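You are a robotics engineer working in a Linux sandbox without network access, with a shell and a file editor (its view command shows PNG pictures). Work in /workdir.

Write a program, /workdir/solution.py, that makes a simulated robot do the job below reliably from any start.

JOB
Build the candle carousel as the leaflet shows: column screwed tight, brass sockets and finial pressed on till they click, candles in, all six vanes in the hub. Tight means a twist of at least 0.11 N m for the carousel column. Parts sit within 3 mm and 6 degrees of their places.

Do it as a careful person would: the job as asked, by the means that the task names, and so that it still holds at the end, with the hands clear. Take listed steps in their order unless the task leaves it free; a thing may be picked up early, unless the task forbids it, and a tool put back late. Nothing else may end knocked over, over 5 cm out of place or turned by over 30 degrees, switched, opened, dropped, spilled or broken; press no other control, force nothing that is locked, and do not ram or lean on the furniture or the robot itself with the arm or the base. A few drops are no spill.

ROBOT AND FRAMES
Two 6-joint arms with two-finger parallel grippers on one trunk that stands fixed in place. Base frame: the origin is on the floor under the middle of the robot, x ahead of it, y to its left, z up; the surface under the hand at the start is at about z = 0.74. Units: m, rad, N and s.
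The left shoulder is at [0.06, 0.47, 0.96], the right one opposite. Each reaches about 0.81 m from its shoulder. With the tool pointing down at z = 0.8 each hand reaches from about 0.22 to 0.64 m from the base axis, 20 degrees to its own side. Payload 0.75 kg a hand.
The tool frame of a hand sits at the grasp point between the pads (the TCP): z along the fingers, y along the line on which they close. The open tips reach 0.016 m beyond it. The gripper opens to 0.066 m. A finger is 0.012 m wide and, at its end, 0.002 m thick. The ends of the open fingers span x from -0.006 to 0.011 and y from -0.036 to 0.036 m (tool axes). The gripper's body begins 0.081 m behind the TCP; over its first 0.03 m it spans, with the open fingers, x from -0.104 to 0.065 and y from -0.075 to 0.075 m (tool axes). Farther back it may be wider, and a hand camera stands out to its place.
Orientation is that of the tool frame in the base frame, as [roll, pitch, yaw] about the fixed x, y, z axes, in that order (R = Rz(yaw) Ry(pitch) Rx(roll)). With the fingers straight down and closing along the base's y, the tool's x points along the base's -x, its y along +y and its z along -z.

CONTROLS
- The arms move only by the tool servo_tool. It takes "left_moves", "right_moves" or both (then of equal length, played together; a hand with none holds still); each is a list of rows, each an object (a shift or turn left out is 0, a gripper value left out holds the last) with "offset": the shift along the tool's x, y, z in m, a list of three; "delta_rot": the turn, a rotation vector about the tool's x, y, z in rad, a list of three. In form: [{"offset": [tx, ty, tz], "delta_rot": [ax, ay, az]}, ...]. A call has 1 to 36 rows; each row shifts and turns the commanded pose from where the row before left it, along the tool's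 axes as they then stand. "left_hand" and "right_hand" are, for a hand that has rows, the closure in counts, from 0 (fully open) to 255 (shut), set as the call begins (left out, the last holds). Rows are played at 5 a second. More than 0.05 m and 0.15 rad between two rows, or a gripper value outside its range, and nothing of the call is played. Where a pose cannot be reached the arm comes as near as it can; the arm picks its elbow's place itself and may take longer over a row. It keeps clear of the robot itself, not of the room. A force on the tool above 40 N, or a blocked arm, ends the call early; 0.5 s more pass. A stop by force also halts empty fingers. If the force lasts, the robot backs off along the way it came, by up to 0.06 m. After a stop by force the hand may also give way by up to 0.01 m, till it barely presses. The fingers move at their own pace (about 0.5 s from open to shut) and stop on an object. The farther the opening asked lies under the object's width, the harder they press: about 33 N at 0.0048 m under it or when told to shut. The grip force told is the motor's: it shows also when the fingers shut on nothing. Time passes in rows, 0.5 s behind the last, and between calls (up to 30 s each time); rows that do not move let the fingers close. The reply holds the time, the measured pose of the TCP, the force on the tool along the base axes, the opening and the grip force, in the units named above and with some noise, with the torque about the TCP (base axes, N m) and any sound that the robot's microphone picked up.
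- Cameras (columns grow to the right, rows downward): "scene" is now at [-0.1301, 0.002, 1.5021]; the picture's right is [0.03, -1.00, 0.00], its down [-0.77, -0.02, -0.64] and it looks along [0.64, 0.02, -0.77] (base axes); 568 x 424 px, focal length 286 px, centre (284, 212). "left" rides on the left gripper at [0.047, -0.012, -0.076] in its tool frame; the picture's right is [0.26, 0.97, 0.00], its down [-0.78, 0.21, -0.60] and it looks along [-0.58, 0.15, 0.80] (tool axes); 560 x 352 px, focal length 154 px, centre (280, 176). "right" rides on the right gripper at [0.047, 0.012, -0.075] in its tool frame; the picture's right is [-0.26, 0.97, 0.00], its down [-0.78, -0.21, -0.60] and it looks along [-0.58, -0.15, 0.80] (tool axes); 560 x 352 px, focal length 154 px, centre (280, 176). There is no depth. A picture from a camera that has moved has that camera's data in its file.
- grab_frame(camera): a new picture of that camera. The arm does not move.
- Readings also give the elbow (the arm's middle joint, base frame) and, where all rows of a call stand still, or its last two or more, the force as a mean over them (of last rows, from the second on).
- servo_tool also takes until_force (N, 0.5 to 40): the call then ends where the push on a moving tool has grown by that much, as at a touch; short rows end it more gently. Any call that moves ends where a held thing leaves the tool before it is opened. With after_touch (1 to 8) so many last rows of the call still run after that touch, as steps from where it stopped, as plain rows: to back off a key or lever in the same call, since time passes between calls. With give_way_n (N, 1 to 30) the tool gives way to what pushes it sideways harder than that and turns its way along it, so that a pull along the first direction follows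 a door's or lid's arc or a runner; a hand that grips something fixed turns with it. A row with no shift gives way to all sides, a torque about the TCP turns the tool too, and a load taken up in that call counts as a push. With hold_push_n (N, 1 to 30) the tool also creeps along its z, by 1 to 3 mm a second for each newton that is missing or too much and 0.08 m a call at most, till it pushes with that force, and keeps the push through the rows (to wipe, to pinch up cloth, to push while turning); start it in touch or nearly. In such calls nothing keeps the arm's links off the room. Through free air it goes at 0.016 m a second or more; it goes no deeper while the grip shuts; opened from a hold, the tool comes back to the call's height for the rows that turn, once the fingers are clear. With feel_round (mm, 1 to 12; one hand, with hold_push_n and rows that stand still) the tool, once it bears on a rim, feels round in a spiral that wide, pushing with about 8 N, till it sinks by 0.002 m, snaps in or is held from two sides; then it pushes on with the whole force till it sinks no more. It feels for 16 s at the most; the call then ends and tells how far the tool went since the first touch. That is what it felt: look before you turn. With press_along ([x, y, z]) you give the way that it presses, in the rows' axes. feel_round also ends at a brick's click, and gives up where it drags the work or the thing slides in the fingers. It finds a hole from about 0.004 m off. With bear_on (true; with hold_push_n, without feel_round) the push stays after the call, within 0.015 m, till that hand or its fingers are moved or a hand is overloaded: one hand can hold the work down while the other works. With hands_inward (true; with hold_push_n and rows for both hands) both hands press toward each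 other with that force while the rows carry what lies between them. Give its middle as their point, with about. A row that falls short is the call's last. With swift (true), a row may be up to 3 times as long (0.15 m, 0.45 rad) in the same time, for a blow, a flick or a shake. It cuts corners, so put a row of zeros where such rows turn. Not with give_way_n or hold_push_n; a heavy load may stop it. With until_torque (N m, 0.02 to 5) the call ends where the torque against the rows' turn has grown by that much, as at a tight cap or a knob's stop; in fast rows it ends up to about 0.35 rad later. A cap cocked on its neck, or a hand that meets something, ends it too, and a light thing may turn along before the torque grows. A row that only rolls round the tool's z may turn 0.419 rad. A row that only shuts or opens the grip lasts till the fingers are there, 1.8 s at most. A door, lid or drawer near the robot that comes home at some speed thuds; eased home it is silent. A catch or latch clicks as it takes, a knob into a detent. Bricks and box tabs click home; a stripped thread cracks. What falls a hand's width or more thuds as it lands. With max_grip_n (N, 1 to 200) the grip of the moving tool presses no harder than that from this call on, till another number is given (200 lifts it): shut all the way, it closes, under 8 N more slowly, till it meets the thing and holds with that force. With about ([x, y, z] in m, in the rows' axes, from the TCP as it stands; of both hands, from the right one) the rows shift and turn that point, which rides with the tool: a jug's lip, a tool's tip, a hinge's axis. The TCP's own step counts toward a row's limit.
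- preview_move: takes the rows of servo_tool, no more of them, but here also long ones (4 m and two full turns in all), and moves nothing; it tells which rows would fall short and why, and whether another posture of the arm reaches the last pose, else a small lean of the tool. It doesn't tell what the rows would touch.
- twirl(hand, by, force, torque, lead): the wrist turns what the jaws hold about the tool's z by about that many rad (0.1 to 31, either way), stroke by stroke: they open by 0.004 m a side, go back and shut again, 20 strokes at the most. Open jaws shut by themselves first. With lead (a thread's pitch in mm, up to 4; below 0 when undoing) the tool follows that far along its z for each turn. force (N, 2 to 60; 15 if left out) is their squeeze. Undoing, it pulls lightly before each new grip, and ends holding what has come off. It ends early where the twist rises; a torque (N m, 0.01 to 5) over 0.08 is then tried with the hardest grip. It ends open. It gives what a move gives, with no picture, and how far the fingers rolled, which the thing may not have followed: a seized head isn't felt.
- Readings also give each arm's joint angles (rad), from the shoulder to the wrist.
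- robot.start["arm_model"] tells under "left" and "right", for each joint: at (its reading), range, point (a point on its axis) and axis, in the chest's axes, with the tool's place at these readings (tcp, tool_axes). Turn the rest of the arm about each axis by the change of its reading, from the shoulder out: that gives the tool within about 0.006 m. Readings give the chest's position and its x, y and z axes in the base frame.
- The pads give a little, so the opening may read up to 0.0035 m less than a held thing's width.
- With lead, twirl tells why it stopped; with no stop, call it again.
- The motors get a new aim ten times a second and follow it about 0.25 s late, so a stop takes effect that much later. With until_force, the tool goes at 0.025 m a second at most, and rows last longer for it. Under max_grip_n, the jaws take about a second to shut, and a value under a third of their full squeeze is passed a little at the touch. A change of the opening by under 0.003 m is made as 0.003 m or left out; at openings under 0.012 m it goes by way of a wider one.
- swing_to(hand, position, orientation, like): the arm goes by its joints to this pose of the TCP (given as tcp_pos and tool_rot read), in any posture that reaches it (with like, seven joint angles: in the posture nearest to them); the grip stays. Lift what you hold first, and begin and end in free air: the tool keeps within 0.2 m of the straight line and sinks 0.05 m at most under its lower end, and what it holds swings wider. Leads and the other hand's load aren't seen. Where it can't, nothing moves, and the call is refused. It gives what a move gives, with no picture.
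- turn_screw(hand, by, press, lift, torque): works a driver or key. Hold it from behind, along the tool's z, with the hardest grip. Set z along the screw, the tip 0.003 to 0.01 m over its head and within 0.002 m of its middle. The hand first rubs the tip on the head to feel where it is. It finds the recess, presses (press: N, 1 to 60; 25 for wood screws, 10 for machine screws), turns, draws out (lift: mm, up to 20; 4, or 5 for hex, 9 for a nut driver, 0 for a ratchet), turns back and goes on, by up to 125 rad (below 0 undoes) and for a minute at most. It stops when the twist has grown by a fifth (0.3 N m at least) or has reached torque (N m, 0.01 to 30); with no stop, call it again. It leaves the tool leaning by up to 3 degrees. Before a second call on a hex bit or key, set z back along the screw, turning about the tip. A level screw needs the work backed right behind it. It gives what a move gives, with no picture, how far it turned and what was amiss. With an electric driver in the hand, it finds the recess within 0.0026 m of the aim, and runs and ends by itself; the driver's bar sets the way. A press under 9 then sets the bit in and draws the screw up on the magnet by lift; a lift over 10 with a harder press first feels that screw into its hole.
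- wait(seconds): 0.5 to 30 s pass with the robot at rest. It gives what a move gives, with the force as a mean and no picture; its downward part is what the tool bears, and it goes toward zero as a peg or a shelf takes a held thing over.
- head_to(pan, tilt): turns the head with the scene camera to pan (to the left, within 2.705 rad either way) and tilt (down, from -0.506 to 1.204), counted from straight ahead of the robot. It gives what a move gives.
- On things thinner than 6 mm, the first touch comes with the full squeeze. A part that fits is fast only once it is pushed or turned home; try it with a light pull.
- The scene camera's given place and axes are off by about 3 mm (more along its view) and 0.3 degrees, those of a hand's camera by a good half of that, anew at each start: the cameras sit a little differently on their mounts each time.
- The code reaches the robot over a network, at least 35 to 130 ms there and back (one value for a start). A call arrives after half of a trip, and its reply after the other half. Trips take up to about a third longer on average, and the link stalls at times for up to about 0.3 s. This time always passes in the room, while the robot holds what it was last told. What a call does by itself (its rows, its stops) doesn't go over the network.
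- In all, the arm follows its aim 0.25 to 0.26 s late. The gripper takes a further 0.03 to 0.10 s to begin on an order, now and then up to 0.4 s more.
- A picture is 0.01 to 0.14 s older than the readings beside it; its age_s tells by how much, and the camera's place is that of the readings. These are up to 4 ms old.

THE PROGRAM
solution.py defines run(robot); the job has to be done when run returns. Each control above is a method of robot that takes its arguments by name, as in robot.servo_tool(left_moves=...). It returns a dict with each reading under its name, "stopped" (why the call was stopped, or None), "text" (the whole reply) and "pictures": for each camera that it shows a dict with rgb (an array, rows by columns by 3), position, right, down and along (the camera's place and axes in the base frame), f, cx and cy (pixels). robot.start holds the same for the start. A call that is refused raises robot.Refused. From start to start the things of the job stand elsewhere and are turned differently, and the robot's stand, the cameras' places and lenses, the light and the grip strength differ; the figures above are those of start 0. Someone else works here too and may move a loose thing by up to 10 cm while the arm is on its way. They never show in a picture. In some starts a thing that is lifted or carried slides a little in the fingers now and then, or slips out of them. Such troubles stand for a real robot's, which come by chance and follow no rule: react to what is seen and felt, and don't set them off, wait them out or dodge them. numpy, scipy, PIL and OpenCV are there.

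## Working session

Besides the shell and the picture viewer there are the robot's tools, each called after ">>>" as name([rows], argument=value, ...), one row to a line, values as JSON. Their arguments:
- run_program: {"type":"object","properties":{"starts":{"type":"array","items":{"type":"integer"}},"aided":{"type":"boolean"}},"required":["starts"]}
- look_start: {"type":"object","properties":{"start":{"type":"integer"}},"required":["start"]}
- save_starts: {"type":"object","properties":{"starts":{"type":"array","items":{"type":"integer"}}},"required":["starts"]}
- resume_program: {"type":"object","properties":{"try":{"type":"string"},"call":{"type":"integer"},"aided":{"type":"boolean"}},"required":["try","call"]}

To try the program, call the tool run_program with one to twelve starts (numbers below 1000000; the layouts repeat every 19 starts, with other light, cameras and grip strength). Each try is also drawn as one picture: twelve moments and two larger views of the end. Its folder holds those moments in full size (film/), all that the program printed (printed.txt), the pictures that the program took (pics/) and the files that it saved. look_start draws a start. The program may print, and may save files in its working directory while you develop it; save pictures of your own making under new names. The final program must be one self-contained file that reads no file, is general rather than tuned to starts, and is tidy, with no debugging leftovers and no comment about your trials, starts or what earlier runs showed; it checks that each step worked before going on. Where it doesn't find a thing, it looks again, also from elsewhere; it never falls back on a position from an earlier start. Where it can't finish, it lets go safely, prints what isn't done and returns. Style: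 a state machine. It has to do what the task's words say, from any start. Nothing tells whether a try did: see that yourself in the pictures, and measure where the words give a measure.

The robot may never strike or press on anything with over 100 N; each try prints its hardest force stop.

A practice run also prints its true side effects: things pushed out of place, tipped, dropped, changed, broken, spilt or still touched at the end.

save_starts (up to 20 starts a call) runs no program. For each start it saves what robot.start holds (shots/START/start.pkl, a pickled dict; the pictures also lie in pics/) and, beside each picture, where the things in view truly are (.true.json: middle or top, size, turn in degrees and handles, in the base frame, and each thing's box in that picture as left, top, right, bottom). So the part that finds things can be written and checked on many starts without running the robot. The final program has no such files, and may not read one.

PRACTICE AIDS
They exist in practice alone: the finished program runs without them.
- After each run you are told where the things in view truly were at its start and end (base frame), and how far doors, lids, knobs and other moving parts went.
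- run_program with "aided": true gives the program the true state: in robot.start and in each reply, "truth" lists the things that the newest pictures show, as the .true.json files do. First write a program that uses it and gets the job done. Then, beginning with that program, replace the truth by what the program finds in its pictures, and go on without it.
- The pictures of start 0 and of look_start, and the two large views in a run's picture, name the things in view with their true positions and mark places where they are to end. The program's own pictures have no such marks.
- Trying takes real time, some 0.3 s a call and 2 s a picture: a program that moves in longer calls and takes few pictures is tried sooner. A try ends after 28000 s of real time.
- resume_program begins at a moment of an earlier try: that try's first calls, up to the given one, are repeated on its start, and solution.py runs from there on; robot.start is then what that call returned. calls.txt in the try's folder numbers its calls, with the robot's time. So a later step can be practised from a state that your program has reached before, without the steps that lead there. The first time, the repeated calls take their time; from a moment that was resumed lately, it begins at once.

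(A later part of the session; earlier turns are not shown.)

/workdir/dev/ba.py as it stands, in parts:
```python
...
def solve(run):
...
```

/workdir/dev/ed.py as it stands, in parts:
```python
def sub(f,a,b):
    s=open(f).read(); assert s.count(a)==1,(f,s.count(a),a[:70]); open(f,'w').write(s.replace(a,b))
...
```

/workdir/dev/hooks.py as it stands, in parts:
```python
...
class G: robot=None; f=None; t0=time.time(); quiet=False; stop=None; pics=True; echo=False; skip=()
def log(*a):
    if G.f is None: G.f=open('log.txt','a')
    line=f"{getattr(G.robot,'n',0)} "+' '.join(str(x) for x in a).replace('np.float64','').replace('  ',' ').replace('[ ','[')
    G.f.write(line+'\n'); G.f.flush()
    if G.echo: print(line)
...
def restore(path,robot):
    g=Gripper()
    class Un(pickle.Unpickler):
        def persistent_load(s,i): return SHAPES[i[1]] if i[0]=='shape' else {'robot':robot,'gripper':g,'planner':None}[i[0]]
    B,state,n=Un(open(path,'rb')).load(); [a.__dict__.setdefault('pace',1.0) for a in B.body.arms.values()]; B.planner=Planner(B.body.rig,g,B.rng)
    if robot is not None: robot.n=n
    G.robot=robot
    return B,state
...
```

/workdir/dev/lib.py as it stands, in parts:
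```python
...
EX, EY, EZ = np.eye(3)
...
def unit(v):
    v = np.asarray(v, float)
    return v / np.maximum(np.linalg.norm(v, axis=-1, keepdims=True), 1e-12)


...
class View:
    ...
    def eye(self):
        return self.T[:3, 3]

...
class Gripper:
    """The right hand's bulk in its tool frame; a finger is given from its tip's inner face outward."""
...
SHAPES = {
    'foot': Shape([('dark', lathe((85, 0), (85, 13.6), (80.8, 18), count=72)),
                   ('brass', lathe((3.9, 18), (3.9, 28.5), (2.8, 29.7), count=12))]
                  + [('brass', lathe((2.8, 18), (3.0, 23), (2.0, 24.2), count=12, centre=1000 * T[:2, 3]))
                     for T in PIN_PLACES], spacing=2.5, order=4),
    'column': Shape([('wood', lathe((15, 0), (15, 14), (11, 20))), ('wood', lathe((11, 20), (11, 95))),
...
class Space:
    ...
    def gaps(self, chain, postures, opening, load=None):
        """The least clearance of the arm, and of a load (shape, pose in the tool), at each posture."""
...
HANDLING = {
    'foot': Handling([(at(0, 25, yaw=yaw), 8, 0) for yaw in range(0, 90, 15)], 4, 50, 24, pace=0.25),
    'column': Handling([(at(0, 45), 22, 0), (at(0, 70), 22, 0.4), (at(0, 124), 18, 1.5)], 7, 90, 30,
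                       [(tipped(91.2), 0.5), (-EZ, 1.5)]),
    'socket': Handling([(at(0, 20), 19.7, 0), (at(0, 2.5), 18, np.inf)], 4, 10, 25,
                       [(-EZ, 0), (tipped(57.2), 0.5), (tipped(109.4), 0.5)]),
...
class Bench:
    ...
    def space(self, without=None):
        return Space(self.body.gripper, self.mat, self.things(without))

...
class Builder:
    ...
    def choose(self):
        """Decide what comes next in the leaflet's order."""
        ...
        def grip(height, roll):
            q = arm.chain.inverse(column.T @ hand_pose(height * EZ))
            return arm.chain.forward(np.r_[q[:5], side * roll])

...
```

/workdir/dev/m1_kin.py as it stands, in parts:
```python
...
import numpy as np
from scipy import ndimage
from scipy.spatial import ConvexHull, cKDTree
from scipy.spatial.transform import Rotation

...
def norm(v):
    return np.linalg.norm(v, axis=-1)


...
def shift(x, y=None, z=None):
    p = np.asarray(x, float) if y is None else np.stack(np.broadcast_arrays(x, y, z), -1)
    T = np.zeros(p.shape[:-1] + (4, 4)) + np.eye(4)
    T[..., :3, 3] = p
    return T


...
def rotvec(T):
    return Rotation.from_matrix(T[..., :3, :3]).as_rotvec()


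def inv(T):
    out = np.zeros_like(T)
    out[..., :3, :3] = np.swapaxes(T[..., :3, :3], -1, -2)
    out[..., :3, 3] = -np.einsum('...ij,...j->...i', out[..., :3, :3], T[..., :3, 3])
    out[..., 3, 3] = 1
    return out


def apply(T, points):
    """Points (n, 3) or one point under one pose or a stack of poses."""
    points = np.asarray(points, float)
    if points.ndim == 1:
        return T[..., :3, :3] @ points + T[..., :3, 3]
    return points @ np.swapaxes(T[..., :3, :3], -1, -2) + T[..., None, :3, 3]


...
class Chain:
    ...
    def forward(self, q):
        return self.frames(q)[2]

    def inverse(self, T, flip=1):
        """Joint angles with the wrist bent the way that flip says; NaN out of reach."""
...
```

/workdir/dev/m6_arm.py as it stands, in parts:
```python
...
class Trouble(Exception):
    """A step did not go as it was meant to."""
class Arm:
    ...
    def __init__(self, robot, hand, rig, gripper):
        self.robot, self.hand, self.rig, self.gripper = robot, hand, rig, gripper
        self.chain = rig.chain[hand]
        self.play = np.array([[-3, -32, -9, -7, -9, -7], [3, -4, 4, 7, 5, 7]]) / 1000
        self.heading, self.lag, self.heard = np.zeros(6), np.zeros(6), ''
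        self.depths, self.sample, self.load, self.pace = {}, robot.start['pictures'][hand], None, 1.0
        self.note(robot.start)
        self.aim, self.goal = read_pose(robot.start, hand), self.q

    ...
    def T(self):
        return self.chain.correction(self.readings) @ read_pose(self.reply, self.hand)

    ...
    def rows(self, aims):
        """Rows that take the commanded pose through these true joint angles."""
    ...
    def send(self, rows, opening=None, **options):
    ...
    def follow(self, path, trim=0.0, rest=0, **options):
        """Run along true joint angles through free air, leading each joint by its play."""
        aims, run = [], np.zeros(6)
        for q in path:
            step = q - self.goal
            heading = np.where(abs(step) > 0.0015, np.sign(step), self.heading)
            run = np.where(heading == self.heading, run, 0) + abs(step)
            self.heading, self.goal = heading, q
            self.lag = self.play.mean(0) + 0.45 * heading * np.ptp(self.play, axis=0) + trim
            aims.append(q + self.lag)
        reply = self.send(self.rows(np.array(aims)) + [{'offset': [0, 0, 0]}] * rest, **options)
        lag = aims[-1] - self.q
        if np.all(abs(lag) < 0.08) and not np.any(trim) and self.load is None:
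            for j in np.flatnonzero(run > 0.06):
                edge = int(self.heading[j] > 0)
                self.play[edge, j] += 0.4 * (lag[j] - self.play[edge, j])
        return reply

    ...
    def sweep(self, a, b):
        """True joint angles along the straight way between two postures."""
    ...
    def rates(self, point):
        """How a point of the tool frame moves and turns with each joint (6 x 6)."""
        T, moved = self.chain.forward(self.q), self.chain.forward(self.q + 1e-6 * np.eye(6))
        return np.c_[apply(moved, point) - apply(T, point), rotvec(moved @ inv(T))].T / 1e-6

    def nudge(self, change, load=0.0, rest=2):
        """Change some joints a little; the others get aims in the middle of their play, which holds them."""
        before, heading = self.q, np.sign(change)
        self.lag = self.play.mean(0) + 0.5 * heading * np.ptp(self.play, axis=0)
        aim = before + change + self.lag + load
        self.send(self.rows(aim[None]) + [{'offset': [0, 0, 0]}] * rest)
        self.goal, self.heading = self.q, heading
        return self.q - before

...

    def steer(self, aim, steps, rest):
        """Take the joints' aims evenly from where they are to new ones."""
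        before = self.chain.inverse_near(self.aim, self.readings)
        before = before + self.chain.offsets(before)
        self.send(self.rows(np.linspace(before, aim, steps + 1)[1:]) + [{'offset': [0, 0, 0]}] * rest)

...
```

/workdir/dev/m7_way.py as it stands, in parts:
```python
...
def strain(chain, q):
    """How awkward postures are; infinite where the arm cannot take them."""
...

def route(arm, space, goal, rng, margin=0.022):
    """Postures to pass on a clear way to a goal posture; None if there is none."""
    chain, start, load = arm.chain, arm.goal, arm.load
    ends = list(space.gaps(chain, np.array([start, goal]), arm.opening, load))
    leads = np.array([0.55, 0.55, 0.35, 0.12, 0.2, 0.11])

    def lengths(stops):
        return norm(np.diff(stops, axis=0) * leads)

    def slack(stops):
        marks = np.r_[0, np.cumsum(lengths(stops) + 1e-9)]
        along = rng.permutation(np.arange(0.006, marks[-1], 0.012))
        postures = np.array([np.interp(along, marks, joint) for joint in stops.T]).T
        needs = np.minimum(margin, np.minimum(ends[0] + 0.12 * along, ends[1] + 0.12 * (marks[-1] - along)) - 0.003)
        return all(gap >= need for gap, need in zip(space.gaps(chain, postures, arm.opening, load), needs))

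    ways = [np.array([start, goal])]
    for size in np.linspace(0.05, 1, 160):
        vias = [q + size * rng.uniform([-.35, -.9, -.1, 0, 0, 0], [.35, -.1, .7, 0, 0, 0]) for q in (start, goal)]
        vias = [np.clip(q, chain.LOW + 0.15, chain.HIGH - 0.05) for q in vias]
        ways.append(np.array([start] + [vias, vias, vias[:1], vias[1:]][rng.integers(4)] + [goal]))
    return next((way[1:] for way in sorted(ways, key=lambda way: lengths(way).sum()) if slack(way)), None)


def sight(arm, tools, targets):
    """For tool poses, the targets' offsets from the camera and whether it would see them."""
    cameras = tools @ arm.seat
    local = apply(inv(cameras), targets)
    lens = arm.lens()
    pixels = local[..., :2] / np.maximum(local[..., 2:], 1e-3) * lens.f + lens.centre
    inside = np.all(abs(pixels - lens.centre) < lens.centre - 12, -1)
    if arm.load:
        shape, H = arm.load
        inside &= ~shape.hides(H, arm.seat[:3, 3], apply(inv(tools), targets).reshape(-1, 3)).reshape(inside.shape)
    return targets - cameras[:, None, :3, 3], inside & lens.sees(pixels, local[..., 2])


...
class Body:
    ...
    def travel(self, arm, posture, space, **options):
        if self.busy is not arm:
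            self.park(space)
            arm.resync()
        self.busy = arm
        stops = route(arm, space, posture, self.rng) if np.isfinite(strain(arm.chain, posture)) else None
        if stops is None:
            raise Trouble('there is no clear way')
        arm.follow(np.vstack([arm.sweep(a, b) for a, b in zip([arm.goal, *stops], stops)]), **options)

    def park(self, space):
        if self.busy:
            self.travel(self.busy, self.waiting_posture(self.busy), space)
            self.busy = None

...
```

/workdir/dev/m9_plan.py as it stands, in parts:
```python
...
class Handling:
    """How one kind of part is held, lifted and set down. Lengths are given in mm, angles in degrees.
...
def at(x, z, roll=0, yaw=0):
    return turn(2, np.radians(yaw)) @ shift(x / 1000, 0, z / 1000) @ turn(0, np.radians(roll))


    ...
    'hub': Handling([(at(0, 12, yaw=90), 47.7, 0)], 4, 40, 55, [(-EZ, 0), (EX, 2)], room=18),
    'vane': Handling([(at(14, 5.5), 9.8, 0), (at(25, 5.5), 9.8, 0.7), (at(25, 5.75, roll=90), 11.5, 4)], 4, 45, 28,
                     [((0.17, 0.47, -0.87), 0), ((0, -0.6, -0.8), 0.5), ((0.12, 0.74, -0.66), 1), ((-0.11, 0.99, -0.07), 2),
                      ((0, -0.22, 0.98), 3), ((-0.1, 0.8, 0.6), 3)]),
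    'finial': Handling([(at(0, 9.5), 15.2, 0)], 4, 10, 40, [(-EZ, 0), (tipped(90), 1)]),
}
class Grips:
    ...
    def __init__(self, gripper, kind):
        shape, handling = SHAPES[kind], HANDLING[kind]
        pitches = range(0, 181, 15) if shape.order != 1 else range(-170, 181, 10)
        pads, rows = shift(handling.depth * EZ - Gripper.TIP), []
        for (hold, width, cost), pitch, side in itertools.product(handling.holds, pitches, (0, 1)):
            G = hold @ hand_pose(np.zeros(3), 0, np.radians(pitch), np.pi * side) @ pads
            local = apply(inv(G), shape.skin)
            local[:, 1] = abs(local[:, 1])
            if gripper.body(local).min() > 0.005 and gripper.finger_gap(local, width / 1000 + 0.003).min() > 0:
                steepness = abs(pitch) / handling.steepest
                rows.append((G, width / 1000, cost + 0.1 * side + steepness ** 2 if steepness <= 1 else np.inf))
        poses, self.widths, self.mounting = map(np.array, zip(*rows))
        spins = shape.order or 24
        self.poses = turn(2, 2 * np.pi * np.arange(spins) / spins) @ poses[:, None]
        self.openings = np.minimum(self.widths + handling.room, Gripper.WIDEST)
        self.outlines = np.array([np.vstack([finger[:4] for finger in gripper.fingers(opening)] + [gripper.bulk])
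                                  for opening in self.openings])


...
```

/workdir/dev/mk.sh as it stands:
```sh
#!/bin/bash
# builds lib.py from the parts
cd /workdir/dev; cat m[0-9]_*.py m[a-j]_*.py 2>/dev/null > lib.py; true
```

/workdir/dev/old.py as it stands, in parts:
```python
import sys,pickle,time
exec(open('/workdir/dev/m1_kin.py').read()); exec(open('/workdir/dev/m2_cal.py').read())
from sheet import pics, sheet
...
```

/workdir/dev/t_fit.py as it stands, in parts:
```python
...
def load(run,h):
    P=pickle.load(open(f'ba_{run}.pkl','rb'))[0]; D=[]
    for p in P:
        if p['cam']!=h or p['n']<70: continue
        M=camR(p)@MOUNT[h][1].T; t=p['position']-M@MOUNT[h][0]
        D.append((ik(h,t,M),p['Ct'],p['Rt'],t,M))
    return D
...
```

```bash
cd /workdir; ls runs | tail -30; du -sh runs; df -h /workdir | tail -1; cat dev/st.py dev/rec.py; ls dev/t_*; cd dev; python3 st.py 036
```

```text
026_start9
027_start0
027_start10
027_start12
027_start13
027_start2
027_start5
027_start8
028_start3
028_start8
029_start3
030_start8
031_start8
032_start0
032_start10
032_start2
032_start3
032_start5
032_start8
033_start5
034_start5
035_start8
036_start20
036_start23
036_start25
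036_start26
036_start28
036_start30
036_start31
036_start33
4.6G	runs
/dev/vda        252G  6.7G   75G   9% /
"""st.py RUNS: per-run digest"""
import sys,re,glob
for pat in sys.argv[1:]:
  for d in sorted(glob.glob(f'/workdir/runs/{pat}*')):
    out=[]; n=0; kind=''; l='0'
    for l in open(d+'/log.txt'):
        w=l.split()
        if len(w)<2: continue
        if w[1]=='peck': n+=1
        if w[1]=='check':
            t=re.search(r'tilt (\d+)/',l); out.append(f"{w[2][:2]}{n}"+('' if float(w[3])>.3 else '?')+('t'+t.group(1) if t and int(t.group(1))>(5 if w[2]=='vane' else 2) else '')); n=0
        if w[1]=='down': out.append('.')
        if w[1]=='reseat': out.append('RESEAT')
        if w[1]=='TROUBLE': out.append(f"[{w[0]} {' '.join(w[2:])[:70].replace('stopped in row','stop').replace('the ','')}]")
        if w[1]=='==' and w[2] in('seek','inspect','finish','screw'): out.append(f'{w[2]}@{w[0]}')
    print(d.split('/')[-1],l.split()[0],' '.join(out).replace('. ','.'))

import pickle, time, os, sys
np.set_printoptions(suppress=True, precision=4, linewidth=190)
class Recorder:
    """dev only: counts and logs calls"""
    def __init__(s, robot, n=0):
        s.robot, s.start, s.n, s.Refused = robot, robot.start, n, robot.Refused
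        s.f = open('calls.pkl', 'ab'); s.last = robot.start; s.truth = None
        if not n: pickle.dump(('start', {}, robot.start), s.f)
    def __getattr__(s, name):
        def call(**k):
            s.n += 1
            try: r = getattr(s.robot, name)(**k)
            except s.Refused as e:
                print('REFUSED', s.n, name, e); pickle.dump((name, k, e.args), s.f); raise
            if r.get('truth'): s.truth = r['truth']
            light = dict(r); light['pictures'] = {c: {**p, 'rgb': cv2.imencode('.png', np.ascontiguousarray(p['rgb']), [cv2.IMWRITE_PNG_COMPRESSION, 1])[1]} for c, p in r.get('pictures', {}).items()}
            pickle.dump((name, k, light), s.f); s.f.flush()
            if 'left_tcp_pos' in r:
                s.last = r
                extra = [l for l in r['text'].split('\n') if l and not l.startswith(('left', 'right', 'chest', 'head', 't:', 'stops so'))]
                if extra: print(f'   [{s.n} {name} t={r["t"]}]', ' | '.join(extra))
            return r
        return call
def mm(v): return np.round(np.asarray(v) * 1000, 1)
def deg(v): return np.round(np.degrees(v), 1)
dev/t_K.py
dev/t_a.py
dev/t_brush.py
dev/t_cal.py
dev/t_cal2.py
dev/t_cal3.py
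dev/t_cal4.py
dev/t_cal5.py
dev/t_cal6.py
dev/t_col.py
dev/t_col2.py
dev/t_col3.py
dev/t_col4.py
dev/t_col5.py
dev/t_det0.py
dev/t_det1.py
dev/t_dim1.py
dev/t_dim2.py
dev/t_dim3.py
dev/t_dim4.py
dev/t_dim5.py
dev/t_err.py
dev/t_ev.py
dev/t_fing.py
dev/t_fit.py
dev/t_fric.py
dev/t_grip.py
dev/t_hard.py
dev/t_hit.py
dev/t_ik.py
dev/t_lag.py
dev/t_leaf.py
dev/t_lev.py
dev/t_map.py
dev/t_mat.py
dev/t_mount.py
dev/t_ortho.py
dev/t_plan.py
dev/t_site.py
dev/t_stat.py
dev/t_steps.py
dev/t_x.py
036_start20 1410 ...co1 screw@246 so1? so1 so1 .so1 ca1 ca1 ca1 ca1 hu4 .va4 .va3 .[1032 there is no clear way] [1036 there is no clear way] va1 ..va6 .va2 .va1 .
036_start23 1104 ..co3 screw@178 .hu3 va1 va1 va1 va1? seek@562 seek@586 seek@608 ..[729 there is no clear way] ..[909 stop 3 (left hand): force on tool passed its limit a] [1071 stop 26 (left hand): force on tool passed its limit ] .seek@1104
036_start25 1369 ...co2 screw@184 so1 so1t3 so1 so1 ca1 ca2 ca1 ca1 hu4 va3 [856 there is no clear way] ..va1? seek@952 seek@974 seek@997 .[1112 hand has met something] ..........
036_start26 1318 .....co1 screw@242 hu1 va2 .va1 .va3 ..va1? seek@729 seek@739 seek@750 ..va1 .....seek@1180 seek@1230 seek@1281 [1318 stop 4 (left hand): held thing left tool; comman]
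036_start28 1234 ..co4 screw@182 hu2 .va1 .va1 .va1 ..va12 ..va11 .va1 .fi1 RESEAT fi0 inspect@1222 finish@1234
036_start30 867 .[112 hand has met something] [123 hand has met something] ..[369 stop 4 (right hand): held thing left tool; comma] seek@373 ....
036_start31 1306 .....co3 screw@262 hu1 .va1 .va1 .va1 .va1 ...va3 ..................
036_start33 883 ....co1 screw@217 .so1 so1 so1 so1 ca1 ca1 ca1 .seek@777 [849 stop 3 (right hand): force on tool passed its limit ] [857 stop 3 (right hand): force on tool passed its limit ] [865 stop 2 (right hand): force on tool passed its limit ] [873 stop 3 (right hand): force on tool passed its limit ] [879 socket has left fingers] seek@883
```

```bash
cd /workdir; ls -t dev/*.py | head -12
```

```text
dev/t_x.py
dev/ds.py
dev/t_lag.py
dev/pk.py
dev/st.py
dev/t_ev.py
dev/t_brush.py
dev/fc.py
dev/tr.py
dev/lib.py
dev/hooks.py
dev/m9_plan.py
```

```bash
cd /workdir/dev; mkdir -p bak/036; cp m*_*.py bak/036/; cat ed.py lg.sh; cat t_x.py; cat t_hard.py; grep -n "check socket" ../runs/036_start20/log.txt | head -2
```

```text
def sub(f,a,b):
    s=open(f).read(); assert s.count(a)==1,(f,s.count(a),a[:70]); open(f,'w').write(s.replace(a,b))
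def between(f,a,b,new):
    """replace from the start of a up to (not including) b"""
    s=open(f).read(); assert s.count(a)==1,(f,s.count(a),a[:70]); i=s.index(a); j=s.index(b,i+len(a)) if b else len(s); open(f,'w').write(s[:i]+new+s[j:])
#!/bin/bash
# lg.sh RUN from to [all]
if [ -z "$4" ]; then X='^[0-9]* \(pins\|stroke\|slide\|press\|close\|== \|sunk\|shut\|peck\)'; else X='^zzz'; fi
awk -v a=$2 -v b=$3 '$1>=a && $1<=b' /workdir/runs/$1/log.txt | grep -v "$X" | sed 's/ r\[[^]]*\]//; s/stopped in row/stop/; s/the commanded pose.*//' | uniq | cut -c1-150
from ds import *
def colour(pal,views,shape,poses):
    p,names,w=shape.probes; X=apply(poses,p); a=pal.agreement(views,X.reshape(-1,3)).reshape(X.shape[:-1]+(6,))
    return a[...,np.arange(len(w)),[Palette.NAMES.index(n) for n in names]]@w
for s in (20,23,25,26,28,33):
  for k,(n,B,views,tr,line) in enumerate(events(f'036_start{s}','audit foot',6)):
    if k>2: break
    be=B.bench; be.parts=be.parts if len(be.parts)==18 else be.parts[:2]+[Thing('socket',T,be.foot) for T in PIN_PLACES]+be.parts[2:]
    be.find_foot(views); out=f'{s} {n}'
    for hk,rk in(('foot','socket'),('hub','vane')):
        host=[p for p in be.parts if p.kind==hk][0]; t=[t for t in tr if hk in t['name']]; o=host.shape.order
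        if not t or (hk=='hub' and t[0]['centre'][2]<.9): continue
        riders=[p for p in be.parts if p.kind==rk]; a=np.arange(30)/30*2*np.pi/o
        sc=sum(colour(be.palette,views,p.shape,host.T@turn(2,a)@p.place) for p in riders)
        y=deg(np.arctan2(host.T[1,0],host.T[0,0])); 
        out+=f' | {hk} err {(y+deg(a[sc.argmax()])-t[-1]["yaw"]+180/o)%(360/o)-180/o:.0f} ({sc.max():.2f},{sc.min():.2f})'
        host.place=host.place@turn(2,np.radians(t[-1]['yaw']-y))
    print(out); out='     '
    for p in be.parts[1:]:
        there=any(p.kind in t['name'].split()[-1] and norm(np.array(t['centre'])-p.middle)<.014 for t in tr)
        be.built=[q for q in be.parts if any(q.kind in t['name'].split()[-1] and norm(np.array(t['centre'])-q.middle)<.014 for t in tr)]
        f=be.fit_built(p,views); out+=f" {p.kind[:2].upper() if there else p.kind[:2]}{f.score*100:.0f}/{colour(be.palette,views,p.shape,f.T[None])[0]*100:.0f}"
    print(out)
from dv import load,surveys
from hooks import *
class R: n=0; Refused=KeyError
View.hiders=[]
G.robot=R; G.pics=False; G.f=open('/dev/null','w')
def setup(run):
    _,S=load(None,f'/workdir/dev/data/S_{run}.pkl'); B=Builder.__new__(Builder); B.rng=np.random.default_rng(0); B.body=Body.__new__(Body); b=B.body; b.arms=S.arms; b.rig=S.rig; b.gripper=Gripper(); b.busy=None
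    B.bench=be=Bench(b,B.rng); B.planner=Planner(b.rig,b.gripper,B.rng)
    be.mat=mat=Thing('mat',S.mat); be.foot.place=S.foot; be.fixtures=[Thing('racks',np.eye(4),mat),Thing('other kit',np.eye(4),mat),Thing('trunk',np.eye(4)),Thing('leaflet',pickle.load(open(f'data/L_{run}.pkl','rb')))]
    be.loose=[Thing(k,T) for k,T,s in pickle.load(open(f'data/D_{run}.pkl','rb'))]
    return B,S
if __name__=='__main__':
  ims=[]
  for run in surveys():
    B,S=setup(run); be=B.bench; P=B.planner; mat=be.mat
    for p in be.loose:
        T=p.T@turn(2,np.arctan2(p.T[2,1],p.T[2,0])) if not p.shape.order else p.T; c=P.reach_costs(p.kind,T[None],mat.T)[0]; g=P.grips[p.kind]
        order=list(SLOTS); sp=Space(B.body.gripper,mat,be.fixtures+[o for o in be.loose if order.index(o.kind)>order.index(p.kind)]); ok=[]
        for k,cl,s in sorted(np.argwhere(np.isfinite(c)).tolist(),key=lambda i:c[tuple(i)]):
            if np.isfinite(P.crowding(p.kind,sp,P.chains[k],T@g.poses[cl,s],g.widths[cl],g.openings[cl])): ok.append(c[k,cl,s])
            if len(ok)>3: break
        if len(ok)<=3 and not (p.kind=='vane' and len(ok)>1):
            print(len(ims),run[4:],p.kind,mm(apply(inv(mat.T),p.middle)),'down',(-p.T[2,:3]).round(2),'dist',[round(norm((p.middle-ch.shoulder)[:2]),2) for ch in P.chains],'reach',np.isfinite(c).sum(),'free',np.round(ok,1))
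            t0=time.time(); L=P.rough_plan(p,sp)
            if L: W=p.T@L.grip; print('    rough',L.hand,round(L.cost,1),'open',mm(L.opening),'lean',deg(angle_between(W[:3,2],-EZ)),'y in part',L.grip[:3,1].round(2),'tilt y',deg(np.arcsin(W[2,1])),'tip',mm(apply(L.grip,Gripper.TIP)),f'{time.time()-t0:.1f}s')
            v=best_views(S.V,p.middle[None],2)[0]; ims.append(draw(v,[(p.shape,p.T)],2,None,75))
  sheet(ims,4,'/workdir/v/a.png')
124:421 == check socket 1376s
125:425 check socket 0.28 194 d[-1.2 -0.3 0.5] r[-1.6 3.8 0. ] snap TRUE d[3.5 10.8 2.1] tilt 0/0
```

```bash
cd /workdir/dev; ./lg.sh 036_start20 370 460 all; ls ../runs/036_start20/n | sed -n 20,40p; python3 - <<'E'
import cv2,numpy as np,glob
fs=[glob.glob('/workdir/runs/036_start20/n/04[0-2]*_'+t+'.jpg')[0] for t in('built','check')]
ims=[cv2.imread(f) for f in fs]; w=max(i.shape[1] for i in ims)
cv2.imwrite('/workdir/v/a.png',np.vstack([np.pad(i,((0,0),(0,w-i.shape[1]),(0,0))) for i in ims]))
E
```

```text
380 built foot 0.67 453 d[0. -0.2 0.7] TRUE d[0.4 5.7 0.7] tilt 0/0 yaw 178/87
380 pins [0.31 0.  0.31 0.  0.16 0.  0.66 0. ] -1.0
380 audit foot 0.67 452 d[0. -0. 0.] TRUE d[0.4 5.7 0.7] tilt 0/0 yaw 178/87
380 audit column 0.51 505 d[0.2 0.3 -0.4] TRUE d[0.4 5.7 1.4] tilt 0/0
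380 == choose column 1278s
380 plan socket 0.2 w19.7 R0@[62 -136]t0(0.1) R0(0.1)
380 == approach socket 1278s
386 refit socket [(1.57), (1.57)] d[-0.4 -1.1 -0.7]
386 plan socket -0.8 w19.7 R0@[62 -137]t0(-0.9) R0(0.1)
386 == grasp socket 1287s
390 close 0.71 0.6 d[0.1 0. 0. ]
393 shut [-0.2 -0.3 -0.3] width 18.7 19.7
395 held 0.51 80 d[-0.4 -0.1 -0.4] w 18.5 TRUE d[0.6 8.8 2.1] tilt 1/0
395 == mount socket 1301s
401 held 0.57 80 d[0.1 -0. -0.1] w 18.5 TRUE d[-0.8 7.5 2.3] tilt 1/0
401 built foot 0.71 155 d[-0.8 -1. -0.3] TRUE d[1.2 6.7 1.7] tilt 0/0 yaw 178/88
401 pins [0.86 0.  0.98 0.  0.95 0.  0.69 0. ] -1.0
410 peck [0. 0.] [0.1 0.9 5.4] tool [-0.2 0.9 -0. ]
412 press 5 [0.4 0.2 10.3] [-0.32 -0.5  4.1 ] 19.1 0.7 
413 press 10 [-0.3 0.1 7.2] [1.49 1.1 6.95] 18.9 1.0 
414 press 15 [-0.6 0.1 4.1] [2.12 1.93 11.31] 18.9 1.1 
415 press 20 [-0.6 0.  2.3] [1.11 1.06 17.78] 18.9 1.1 
416   [416 servo_tool t=704.6] heard: snap
416 press 24 [-0.2 0.3 -0.3] [3.42 2.56 19.17] 18.9 1.0 snap
417 press 28 [0.1 0.2 -0.5] [0.53 1.33 29.73] 18.9 1.0 snap
418 == release socket 1370s
421 == check socket 1376s
425 check socket 0.28 194 d[-1.2 -0.3 0.5] snap TRUE d[3.5 10.8 2.1] tilt 0/0
425 == choose socket 1378s
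425 plan socket 0.3 w19.7 R0@[20 -384]t0(0.1) R0(0.2)
425 == approach socket 1378s
431 refit socket [(1.53), (1.53)] d[-0.7 -0.8 -0.8]
431 plan socket -0.7 w19.7 R0@[20 -385]t0(-0.9) R0(0.2)
431 == grasp socket 1384s
435 close 0.67 0.52 d[-0.  0.1 -0.1]
437 shut [-0.3 0.1 0.6] width 18.5 19.7
439 held 0.52 77 d[-0.6 -0. -0.1] w 18.5 TRUE d[2.9 8.4 3.3] tilt 0/0
439 == mount socket 1395s
445 held 0.57 78 d[0.4 -0.  0.2] w 18.5 TRUE d[1.3 6. 2. ] tilt 1/0
445 built foot 0.69 143 d[3.6 4. 0.1] TRUE d[0.5 6.7 1.3] tilt 0/0 yaw 178/87
445 pins [0.  0.  0.3 0.  0.43 0.  0.  0. ] 1.0
451 peck [0. 0.] [0.8 1.6 3.9] tool [1.5 0.9 0. ]
453 press 5 [-0.1 -0.2 8.6] [0.35 -0.13 5.89] 18.9 1.3 
454 press 10 [-0.1 -0.6 6.9] [1.81 0.93 6.73] 18.9 1.3 
455 press 15 [-0.2 -1.7 3.5] [3.21 0.76 9.78] 18.9 1.1 
456 press 20 [-0.1 -1.5 2.1] [3.67 0.68 16.13] 18.9 1.2 
457   [457 servo_tool t=754.8] heard: snap
457 press 24 [-0.4 -1.4 -0.6] [4.91 1.42 17.59] 18.9 1.1 snap
458 press 28 [-0.3 -1.2 -0.9] [1.69 -1.5 23.81] 18.9 1.0 snap
459 == release socket 1454s
0179_built.jpg
0185_built.jpg
0185_held.jpg
0197_audit.jpg
0197_built.jpg
0199_held.jpg
0212_refit.jpg
0216_close.jpg
0222_held.jpg
0228_built.jpg
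0228_held.jpg
0246_check.jpg
0253_column.jpg
0380_audit.jpg
0380_built.jpg
0386_refit.jpg
0390_close.jpg
0395_held.jpg
0401_built.jpg
0401_held.jpg
0425_check.jpg
```

View /workdir/v/a.png

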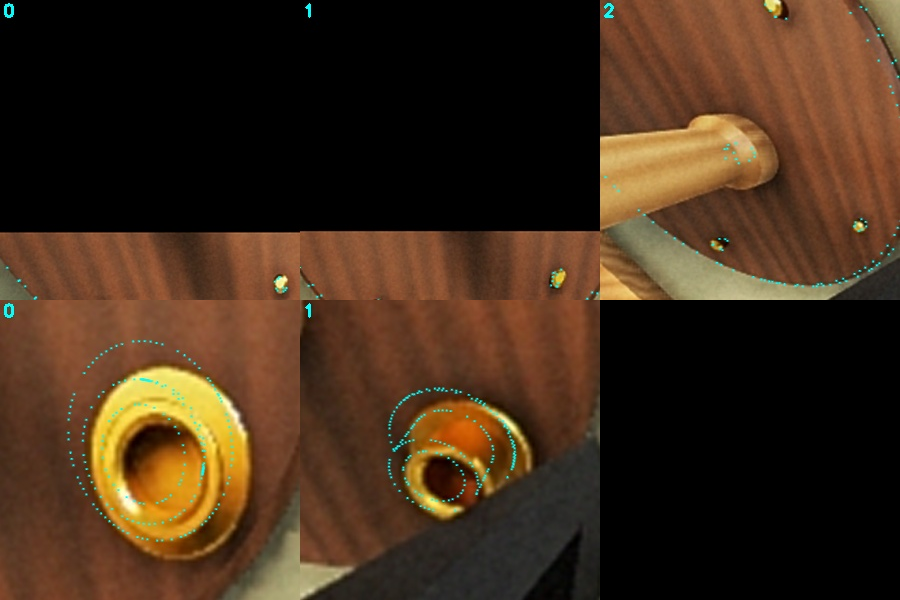

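```bash
cd /workdir/dev; python3 - <<'E'
from ed import *
f='m6_arm.py'
sub(f,"[[-3, -32, -9, -7, -9, -7], [3, -4, 4, 7, 5, 7]]","[[-3, -42, -11, -3.5, -3.5, -3.5], [3, -3, 4, 3.5, 4, 3.5]]")
sub(f,"""np.flatnonzero(run > 0.06):
                edge = int(self.heading[j] > 0)
                self.play[edge, j] += 0.4 *""","""np.flatnonzero(run[:3] > 0.06):
                edge = int(self.heading[j] > 0)
                self.play[edge, j] += 0.25 *""")
between(f,"    def nudge(","    def steer(",'''    def nudge(self, change, lead=0.0, rest=2):
        """Change some joints a little; the others get aims in the middle of their play, which holds them."""
        before, heading = self.q, np.sign(change)
        self.lag = self.play.mean(0) + 0.5 * heading * np.ptp(self.play, axis=0)
        aim = before + change + self.lag + lead
        self.send(self.rows(aim[None]) + [{'offset': [0, 0, 0]}] * rest)
        self.goal, self.heading = self.q, heading
        return self.q - before

    def settle(self, T, point=Gripper.TIP, within=(0.0004, 0.0012, 0.015), tries=14):
        """Bring a point of the tool frame onto its mark at T, within (across, up, turn)."""
        weight, leads = 1 / np.repeat(within, (2, 1, 3)), np.zeros((3, 6))
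        for attempt in range(tries + 1):
            miss = np.r_[apply(T, point) - apply(self.T, point), rotvec(T @ inv(self.T))] * weight
            if max(norm(miss[:2]), abs(miss[2]), norm(miss[3:])) < 1 + 0.1 * attempt:
                break
            if norm(self.force) > 20:
                raise Trouble('the hand has met something')
            if attempt == tries:
                break
            J = self.rates(point) * weight[:, None] * self.SCATTER
            options = J * self.JOINT_SETS[:, None]
            across = np.swapaxes(options, 1, 2)
            changes = np.linalg.solve(across @ options + 0.003 * np.eye(6), (across @ miss)[..., None])[..., 0]
            cost = norm(changes @ J.T - miss) ** 2 + 0.003 * norm(changes) ** 2 + 0.3 * self.JOINT_SETS @ np.sum(J * J, 0)
            change = (changes * self.JOINT_SETS)[1 + cost[1:].argmin()] * self.SCATTER
            ways = np.sign(change).astype(int), np.arange(6)
            short = change - self.nudge(change, leads[ways])
            leads[ways] += 0.3 * (change != 0) * np.clip(short, -3 * self.SCATTER, 3 * self.SCATTER)
        return miss / weight

    def sink(self, point, level, first=0.0025):
        """Lower a point of the tool frame by the shoulder alone, to a level or till it is held up. Gives its place."""
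        aim = height = apply(self.T, point)[2]
        steps = itertools.chain([first], itertools.repeat(0.0025))
        while height > level + 0.0005 and height - aim < 0.003:
            aim = max(min(aim, height) - next(steps), level - 0.0031)
            self.nudge(np.eye(6)[1] * (aim - height) / self.rates(point)[2, 1])
            height = apply(self.T, point)[2]
        return apply(self.T, point)

''')
f='m7_way.py'
between(f,"def route(","def sight(",'''def route(arm, space, goal, rng, slope, margin=0.022):
    """Postures to pass on a clear way to a goal posture; None if there is none.
    From the little room that there may be at its ends, the room must grow at a slope up to the margin."""
    chain, ends = arm.chain, np.array([arm.goal, goal])
    room = np.array(list(space.gaps(chain, ends, arm.opening, arm.load)))
    levers = np.array([0.55, 0.55, 0.35, 0.12, 0.2, 0.11])

    def apart(a, b):
        return norm((a[:, None] - b) * levers)

    def clear(postures):
        needs = np.minimum(margin, np.min(room + slope * apart(postures, ends), 1) - 0.003)
        return all(gap >= need for gap, need in zip(space.gaps(chain, postures, arm.opening, arm.load), needs))

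    def between(a, b):
        count = int(norm((b - a) * levers) / 0.012) + 1
        return a + rng.permutation(np.arange(0.5, count))[:, None] / count * (b - a)

    if clear(between(*ends)):
        return ends[1:]
    sizes = np.linspace(0.06, 1, 30)[:, None, None]
    raised = chain.inverse(shift(sizes * rng.uniform([-0.1, -0.1, 0.05], [0.1, 0.1, 0.25], (30, 2, 3))) @ chain.forward(ends))
    drawn_in = ends + sizes * rng.uniform([-0.35, -0.9, -0.1, 0, 0, 0], [0.35, -0.1, 0.7, 0, 0, 0], (30, 2, 6))
    vias = np.vstack([raised[np.isfinite(strain(chain, raised))], *np.clip(drawn_in, chain.LOW + 0.15, chain.HIGH - 0.05)])
    stops = np.array([*ends] + [q for q in vias if clear(q[None])])
    lengths, checked = apart(stops, stops) + 0.04, set()
    for _ in range(1500):
        before, way = csgraph.dijkstra(lengths, indices=1, return_predecessors=True)[1], [0]
        if before[0] < 0:
            break
        while way[-1] != 1:
            way.append(before[way[-1]])
        for a, b in zip(way, way[1:]):
            if (a, b) not in checked and not clear(between(stops[a], stops[b])):
                lengths[a, b] = lengths[b, a] = np.inf
                break
            checked.add((a, b))
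        else:
            return stops[way[1:]]
    return None


''')
between(f,"        stops = route(arm, space","    def park(",'''        if not np.isfinite(strain(arm.chain, posture)):
            raise Trouble('a pose is out of reach')
        for slope in (0.25, 0.1, 0.03):
            stops = route(arm, space, posture, self.rng, slope)
            if stops is not None:
                if slope < 0.25: log('route slope', slope)  #dev
                path = [q for a, b in zip([arm.goal, *stops], stops) for q in [*arm.sweep(a, b), b]]
                return arm.follow(path[:-1], **options)
        raise Trouble('there is no clear way')

''')
sub('m1_kin.py',"from scipy import ndimage\n","from scipy import ndimage\nfrom scipy.sparse import csgraph\n")
E
./mk.sh; cat > t_route.py <<'E'
from ds import *
import importlib
ts=[];res=collections.Counter()
for run in ('036_start20','036_start25','036_start28','036_start33'):
    cks=sorted(glob.glob(f'/workdir/runs/{run}/s/*.pkl'))
    for c in cks[3::2]:
        B,st=restore(c,None); be=B.bench
        try:
            if st=='mount':
                sp=be.space(); g=B.aim(sp); arm=B.arm
                if g is None: continue
                q=arm.chain.inverse(shift(0,0,HANDLING[B.slot.kind].rise)@g@inv(arm.load[1]))
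            elif st=='choose' and B.sited:
                if B.choose()!=B.approach: continue
                arm=B.arm; sp=be.space(); q=arm.chain.inverse(B.part.T@B.leg.grip@shift(0,0,-.04))
            else: continue
        except Trouble: continue
        t0=time.time()
        for slope in (.25,.1,.03):
            r=route(arm,sp,q,B.rng,slope)
            if r is not None: break
        ts.append(time.time()-t0); res[slope if r is not None else None,0 if r is None else len(r)]+=1
        if ts[-1]>2 or slope<.25: print(c[-35:],slope,None if r is None else len(r),round(ts[-1],1))
print(res,np.mean(ts),np.max(ts))
E
time python3 t_route.py
```

```text
r/runs/036_start20/s/0555_mount.pkl 0.25 4 3.0
r/runs/036_start20/s/0685_mount.pkl 0.25 4 2.7
r/runs/036_start20/s/1349_mount.pkl 0.25 3 2.1
Counter({(0.25, 2): 32, (0.25, 3): 21, (0.25, 1): 21, (0.25, 4): 2}) 0.443820479669069 3.0105462074279785
real	2m49.197s
user	2m46.881s
sys	0m7.962s
```

```bash
cd /workdir/dev; python3 - <<'E'
from ed import *
f='m9_plan.py'
between(f,"    'vane': Handling(","    'finial': Handling","""    'vane': Handling([(at(14, 5.5), 9.8, 0), (at(25, 5.5), 9.8, 0.7), (at(25, 5.75, roll=90), 11.5, 4), (at(0, -8, yaw=90), 8, np.inf)],
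                     4, 45, 45, [((0.17, 0.47, -0.87), 0), ((0.12, 0.74, -0.66), 1), ((-0.11, 0.99, -0.07), 2), ((-0.13, 0.96, 0.26), 3)]),
""")
sub(f,"""                steepness = abs(pitch) / handling.steepest
                rows.append((G, width / 1000, cost + 0.1 * side + steepness ** 2 if steepness <= 1 else np.inf))""",
"""                steepness, in_sight = abs(pitch) / handling.steepest, apply(inv(G), -0.03 * EZ)[0] < 0.05
                rows.append((G, width / 1000, cost + 0.1 * side + steepness ** 2 if steepness <= 1 and in_sight else np.inf))""")
E
./mk.sh; cat > t_x.py <<'E'
from ds import *
sh=SHAPES['vane']
for r in (100,105,110):
  for x in (-.1,-.12,-.13,-.14,-.16):
    d=unit([x,np.sin(np.radians(r)),-np.cos(np.radians(r))]); h=[(p@d).max() for p in sh.pieces]; print(r,x,mm(max(h)-np.array(h)),end=' | ')
  print()
cks=sorted(glob.glob(f'/workdir/runs/036_start31/s/*choose.pkl'))
B,st=restore(cks[-3],None); print(cks[-3])
g=B.planner.grips['vane']; print(len(g.widths),collections.Counter(g.widths), {k:np.isfinite(v.mounting).sum() for k,v in B.planner.grips.items()})
G.echo=True
for p in B.bench.loose: print(p.kind,(-p.T[2,:3]).round(2))
t0=time.time(); B.choose(); print(time.time()-t0)
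steps,poses,costs=B.planner.steps
for p,k,c,s in steps: print(p,k,g.widths[c],(-poses[p][2,:3]).round(2))
E
python3 t_x.py
```

```text
100 -0.1 [0.  2.7 5.6] | 100 -0.12 [0.  0.8 3.7] | 100 -0.13 [0.2 0.  2.9] | 100 -0.14 [1.2 0.  2.9] | 100 -0.16 [3.1 0.  2.9] | 
105 -0.1 [0.  2.6 6.5] | 105 -0.12 [0.  0.7 4.6] | 105 -0.13 [0.3 0.  3.9] | 105 -0.14 [1.2 0.  3.9] | 105 -0.16 [3.1 0.  3.9] | 
110 -0.1 [0.  2.5 7.3] | 110 -0.12 [0.  0.6 5.3] | 110 -0.13 [0.4 0.  4.8] | 110 -0.14 [1.4 0.  4.8] | 110 -0.16 [3.3 0.  4.8] | 
/workdir/runs/036_start31/s/1255_choose.pkl
193 Counter({np.float64(0.009800000000000001): 105, np.float64(0.0115): 54, np.float64(0.008): 34}) {'foot': np.int64(48), 'column': np.int64(17), 'socket': np.int64(2), 'candle': np.int64(17), 'hub': np.int64(6), 'vane': np.int64(50), 'finial': np.int64(2)}
vane [-0.01 -0.18  0.98]
socket [ 0. -0. -1.]
finial [ 0. -0. -1.]
socket [ 0.  0. -1.]
candle [-0.  0. -1.]
candle [ 0. -0. -1.]
candle [-0. -0. -1.]
candle [-0.  0. -1.]
socket [ 0.9  -0.27  0.33]
socket [-0.83 -0.44  0.33]
0 plan vane 17.7 w8.0 L40@[-47 198]t170(0.6) L45@[-77 116]t105(1.1) L15@[-77 116]t105(0.8) L45@[-34 -25]t49(1.9) R51@[-34 -25]t49(2.3) R13(0.3)
1.3496301174163818
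0 0 0.008 [-0.01 -0.18  0.98]
379 0 0.008 [-0.13  0.96  0.26]
379 0 0.0115 [-0.13  0.96  0.26]
237 0 0.0115 [ 0.12  0.74 -0.66]
237 1 0.009800000000000001 [ 0.12  0.74 -0.66]
1 1 0.009800000000000001 [ 0.05 -0.   -1.  ]
```

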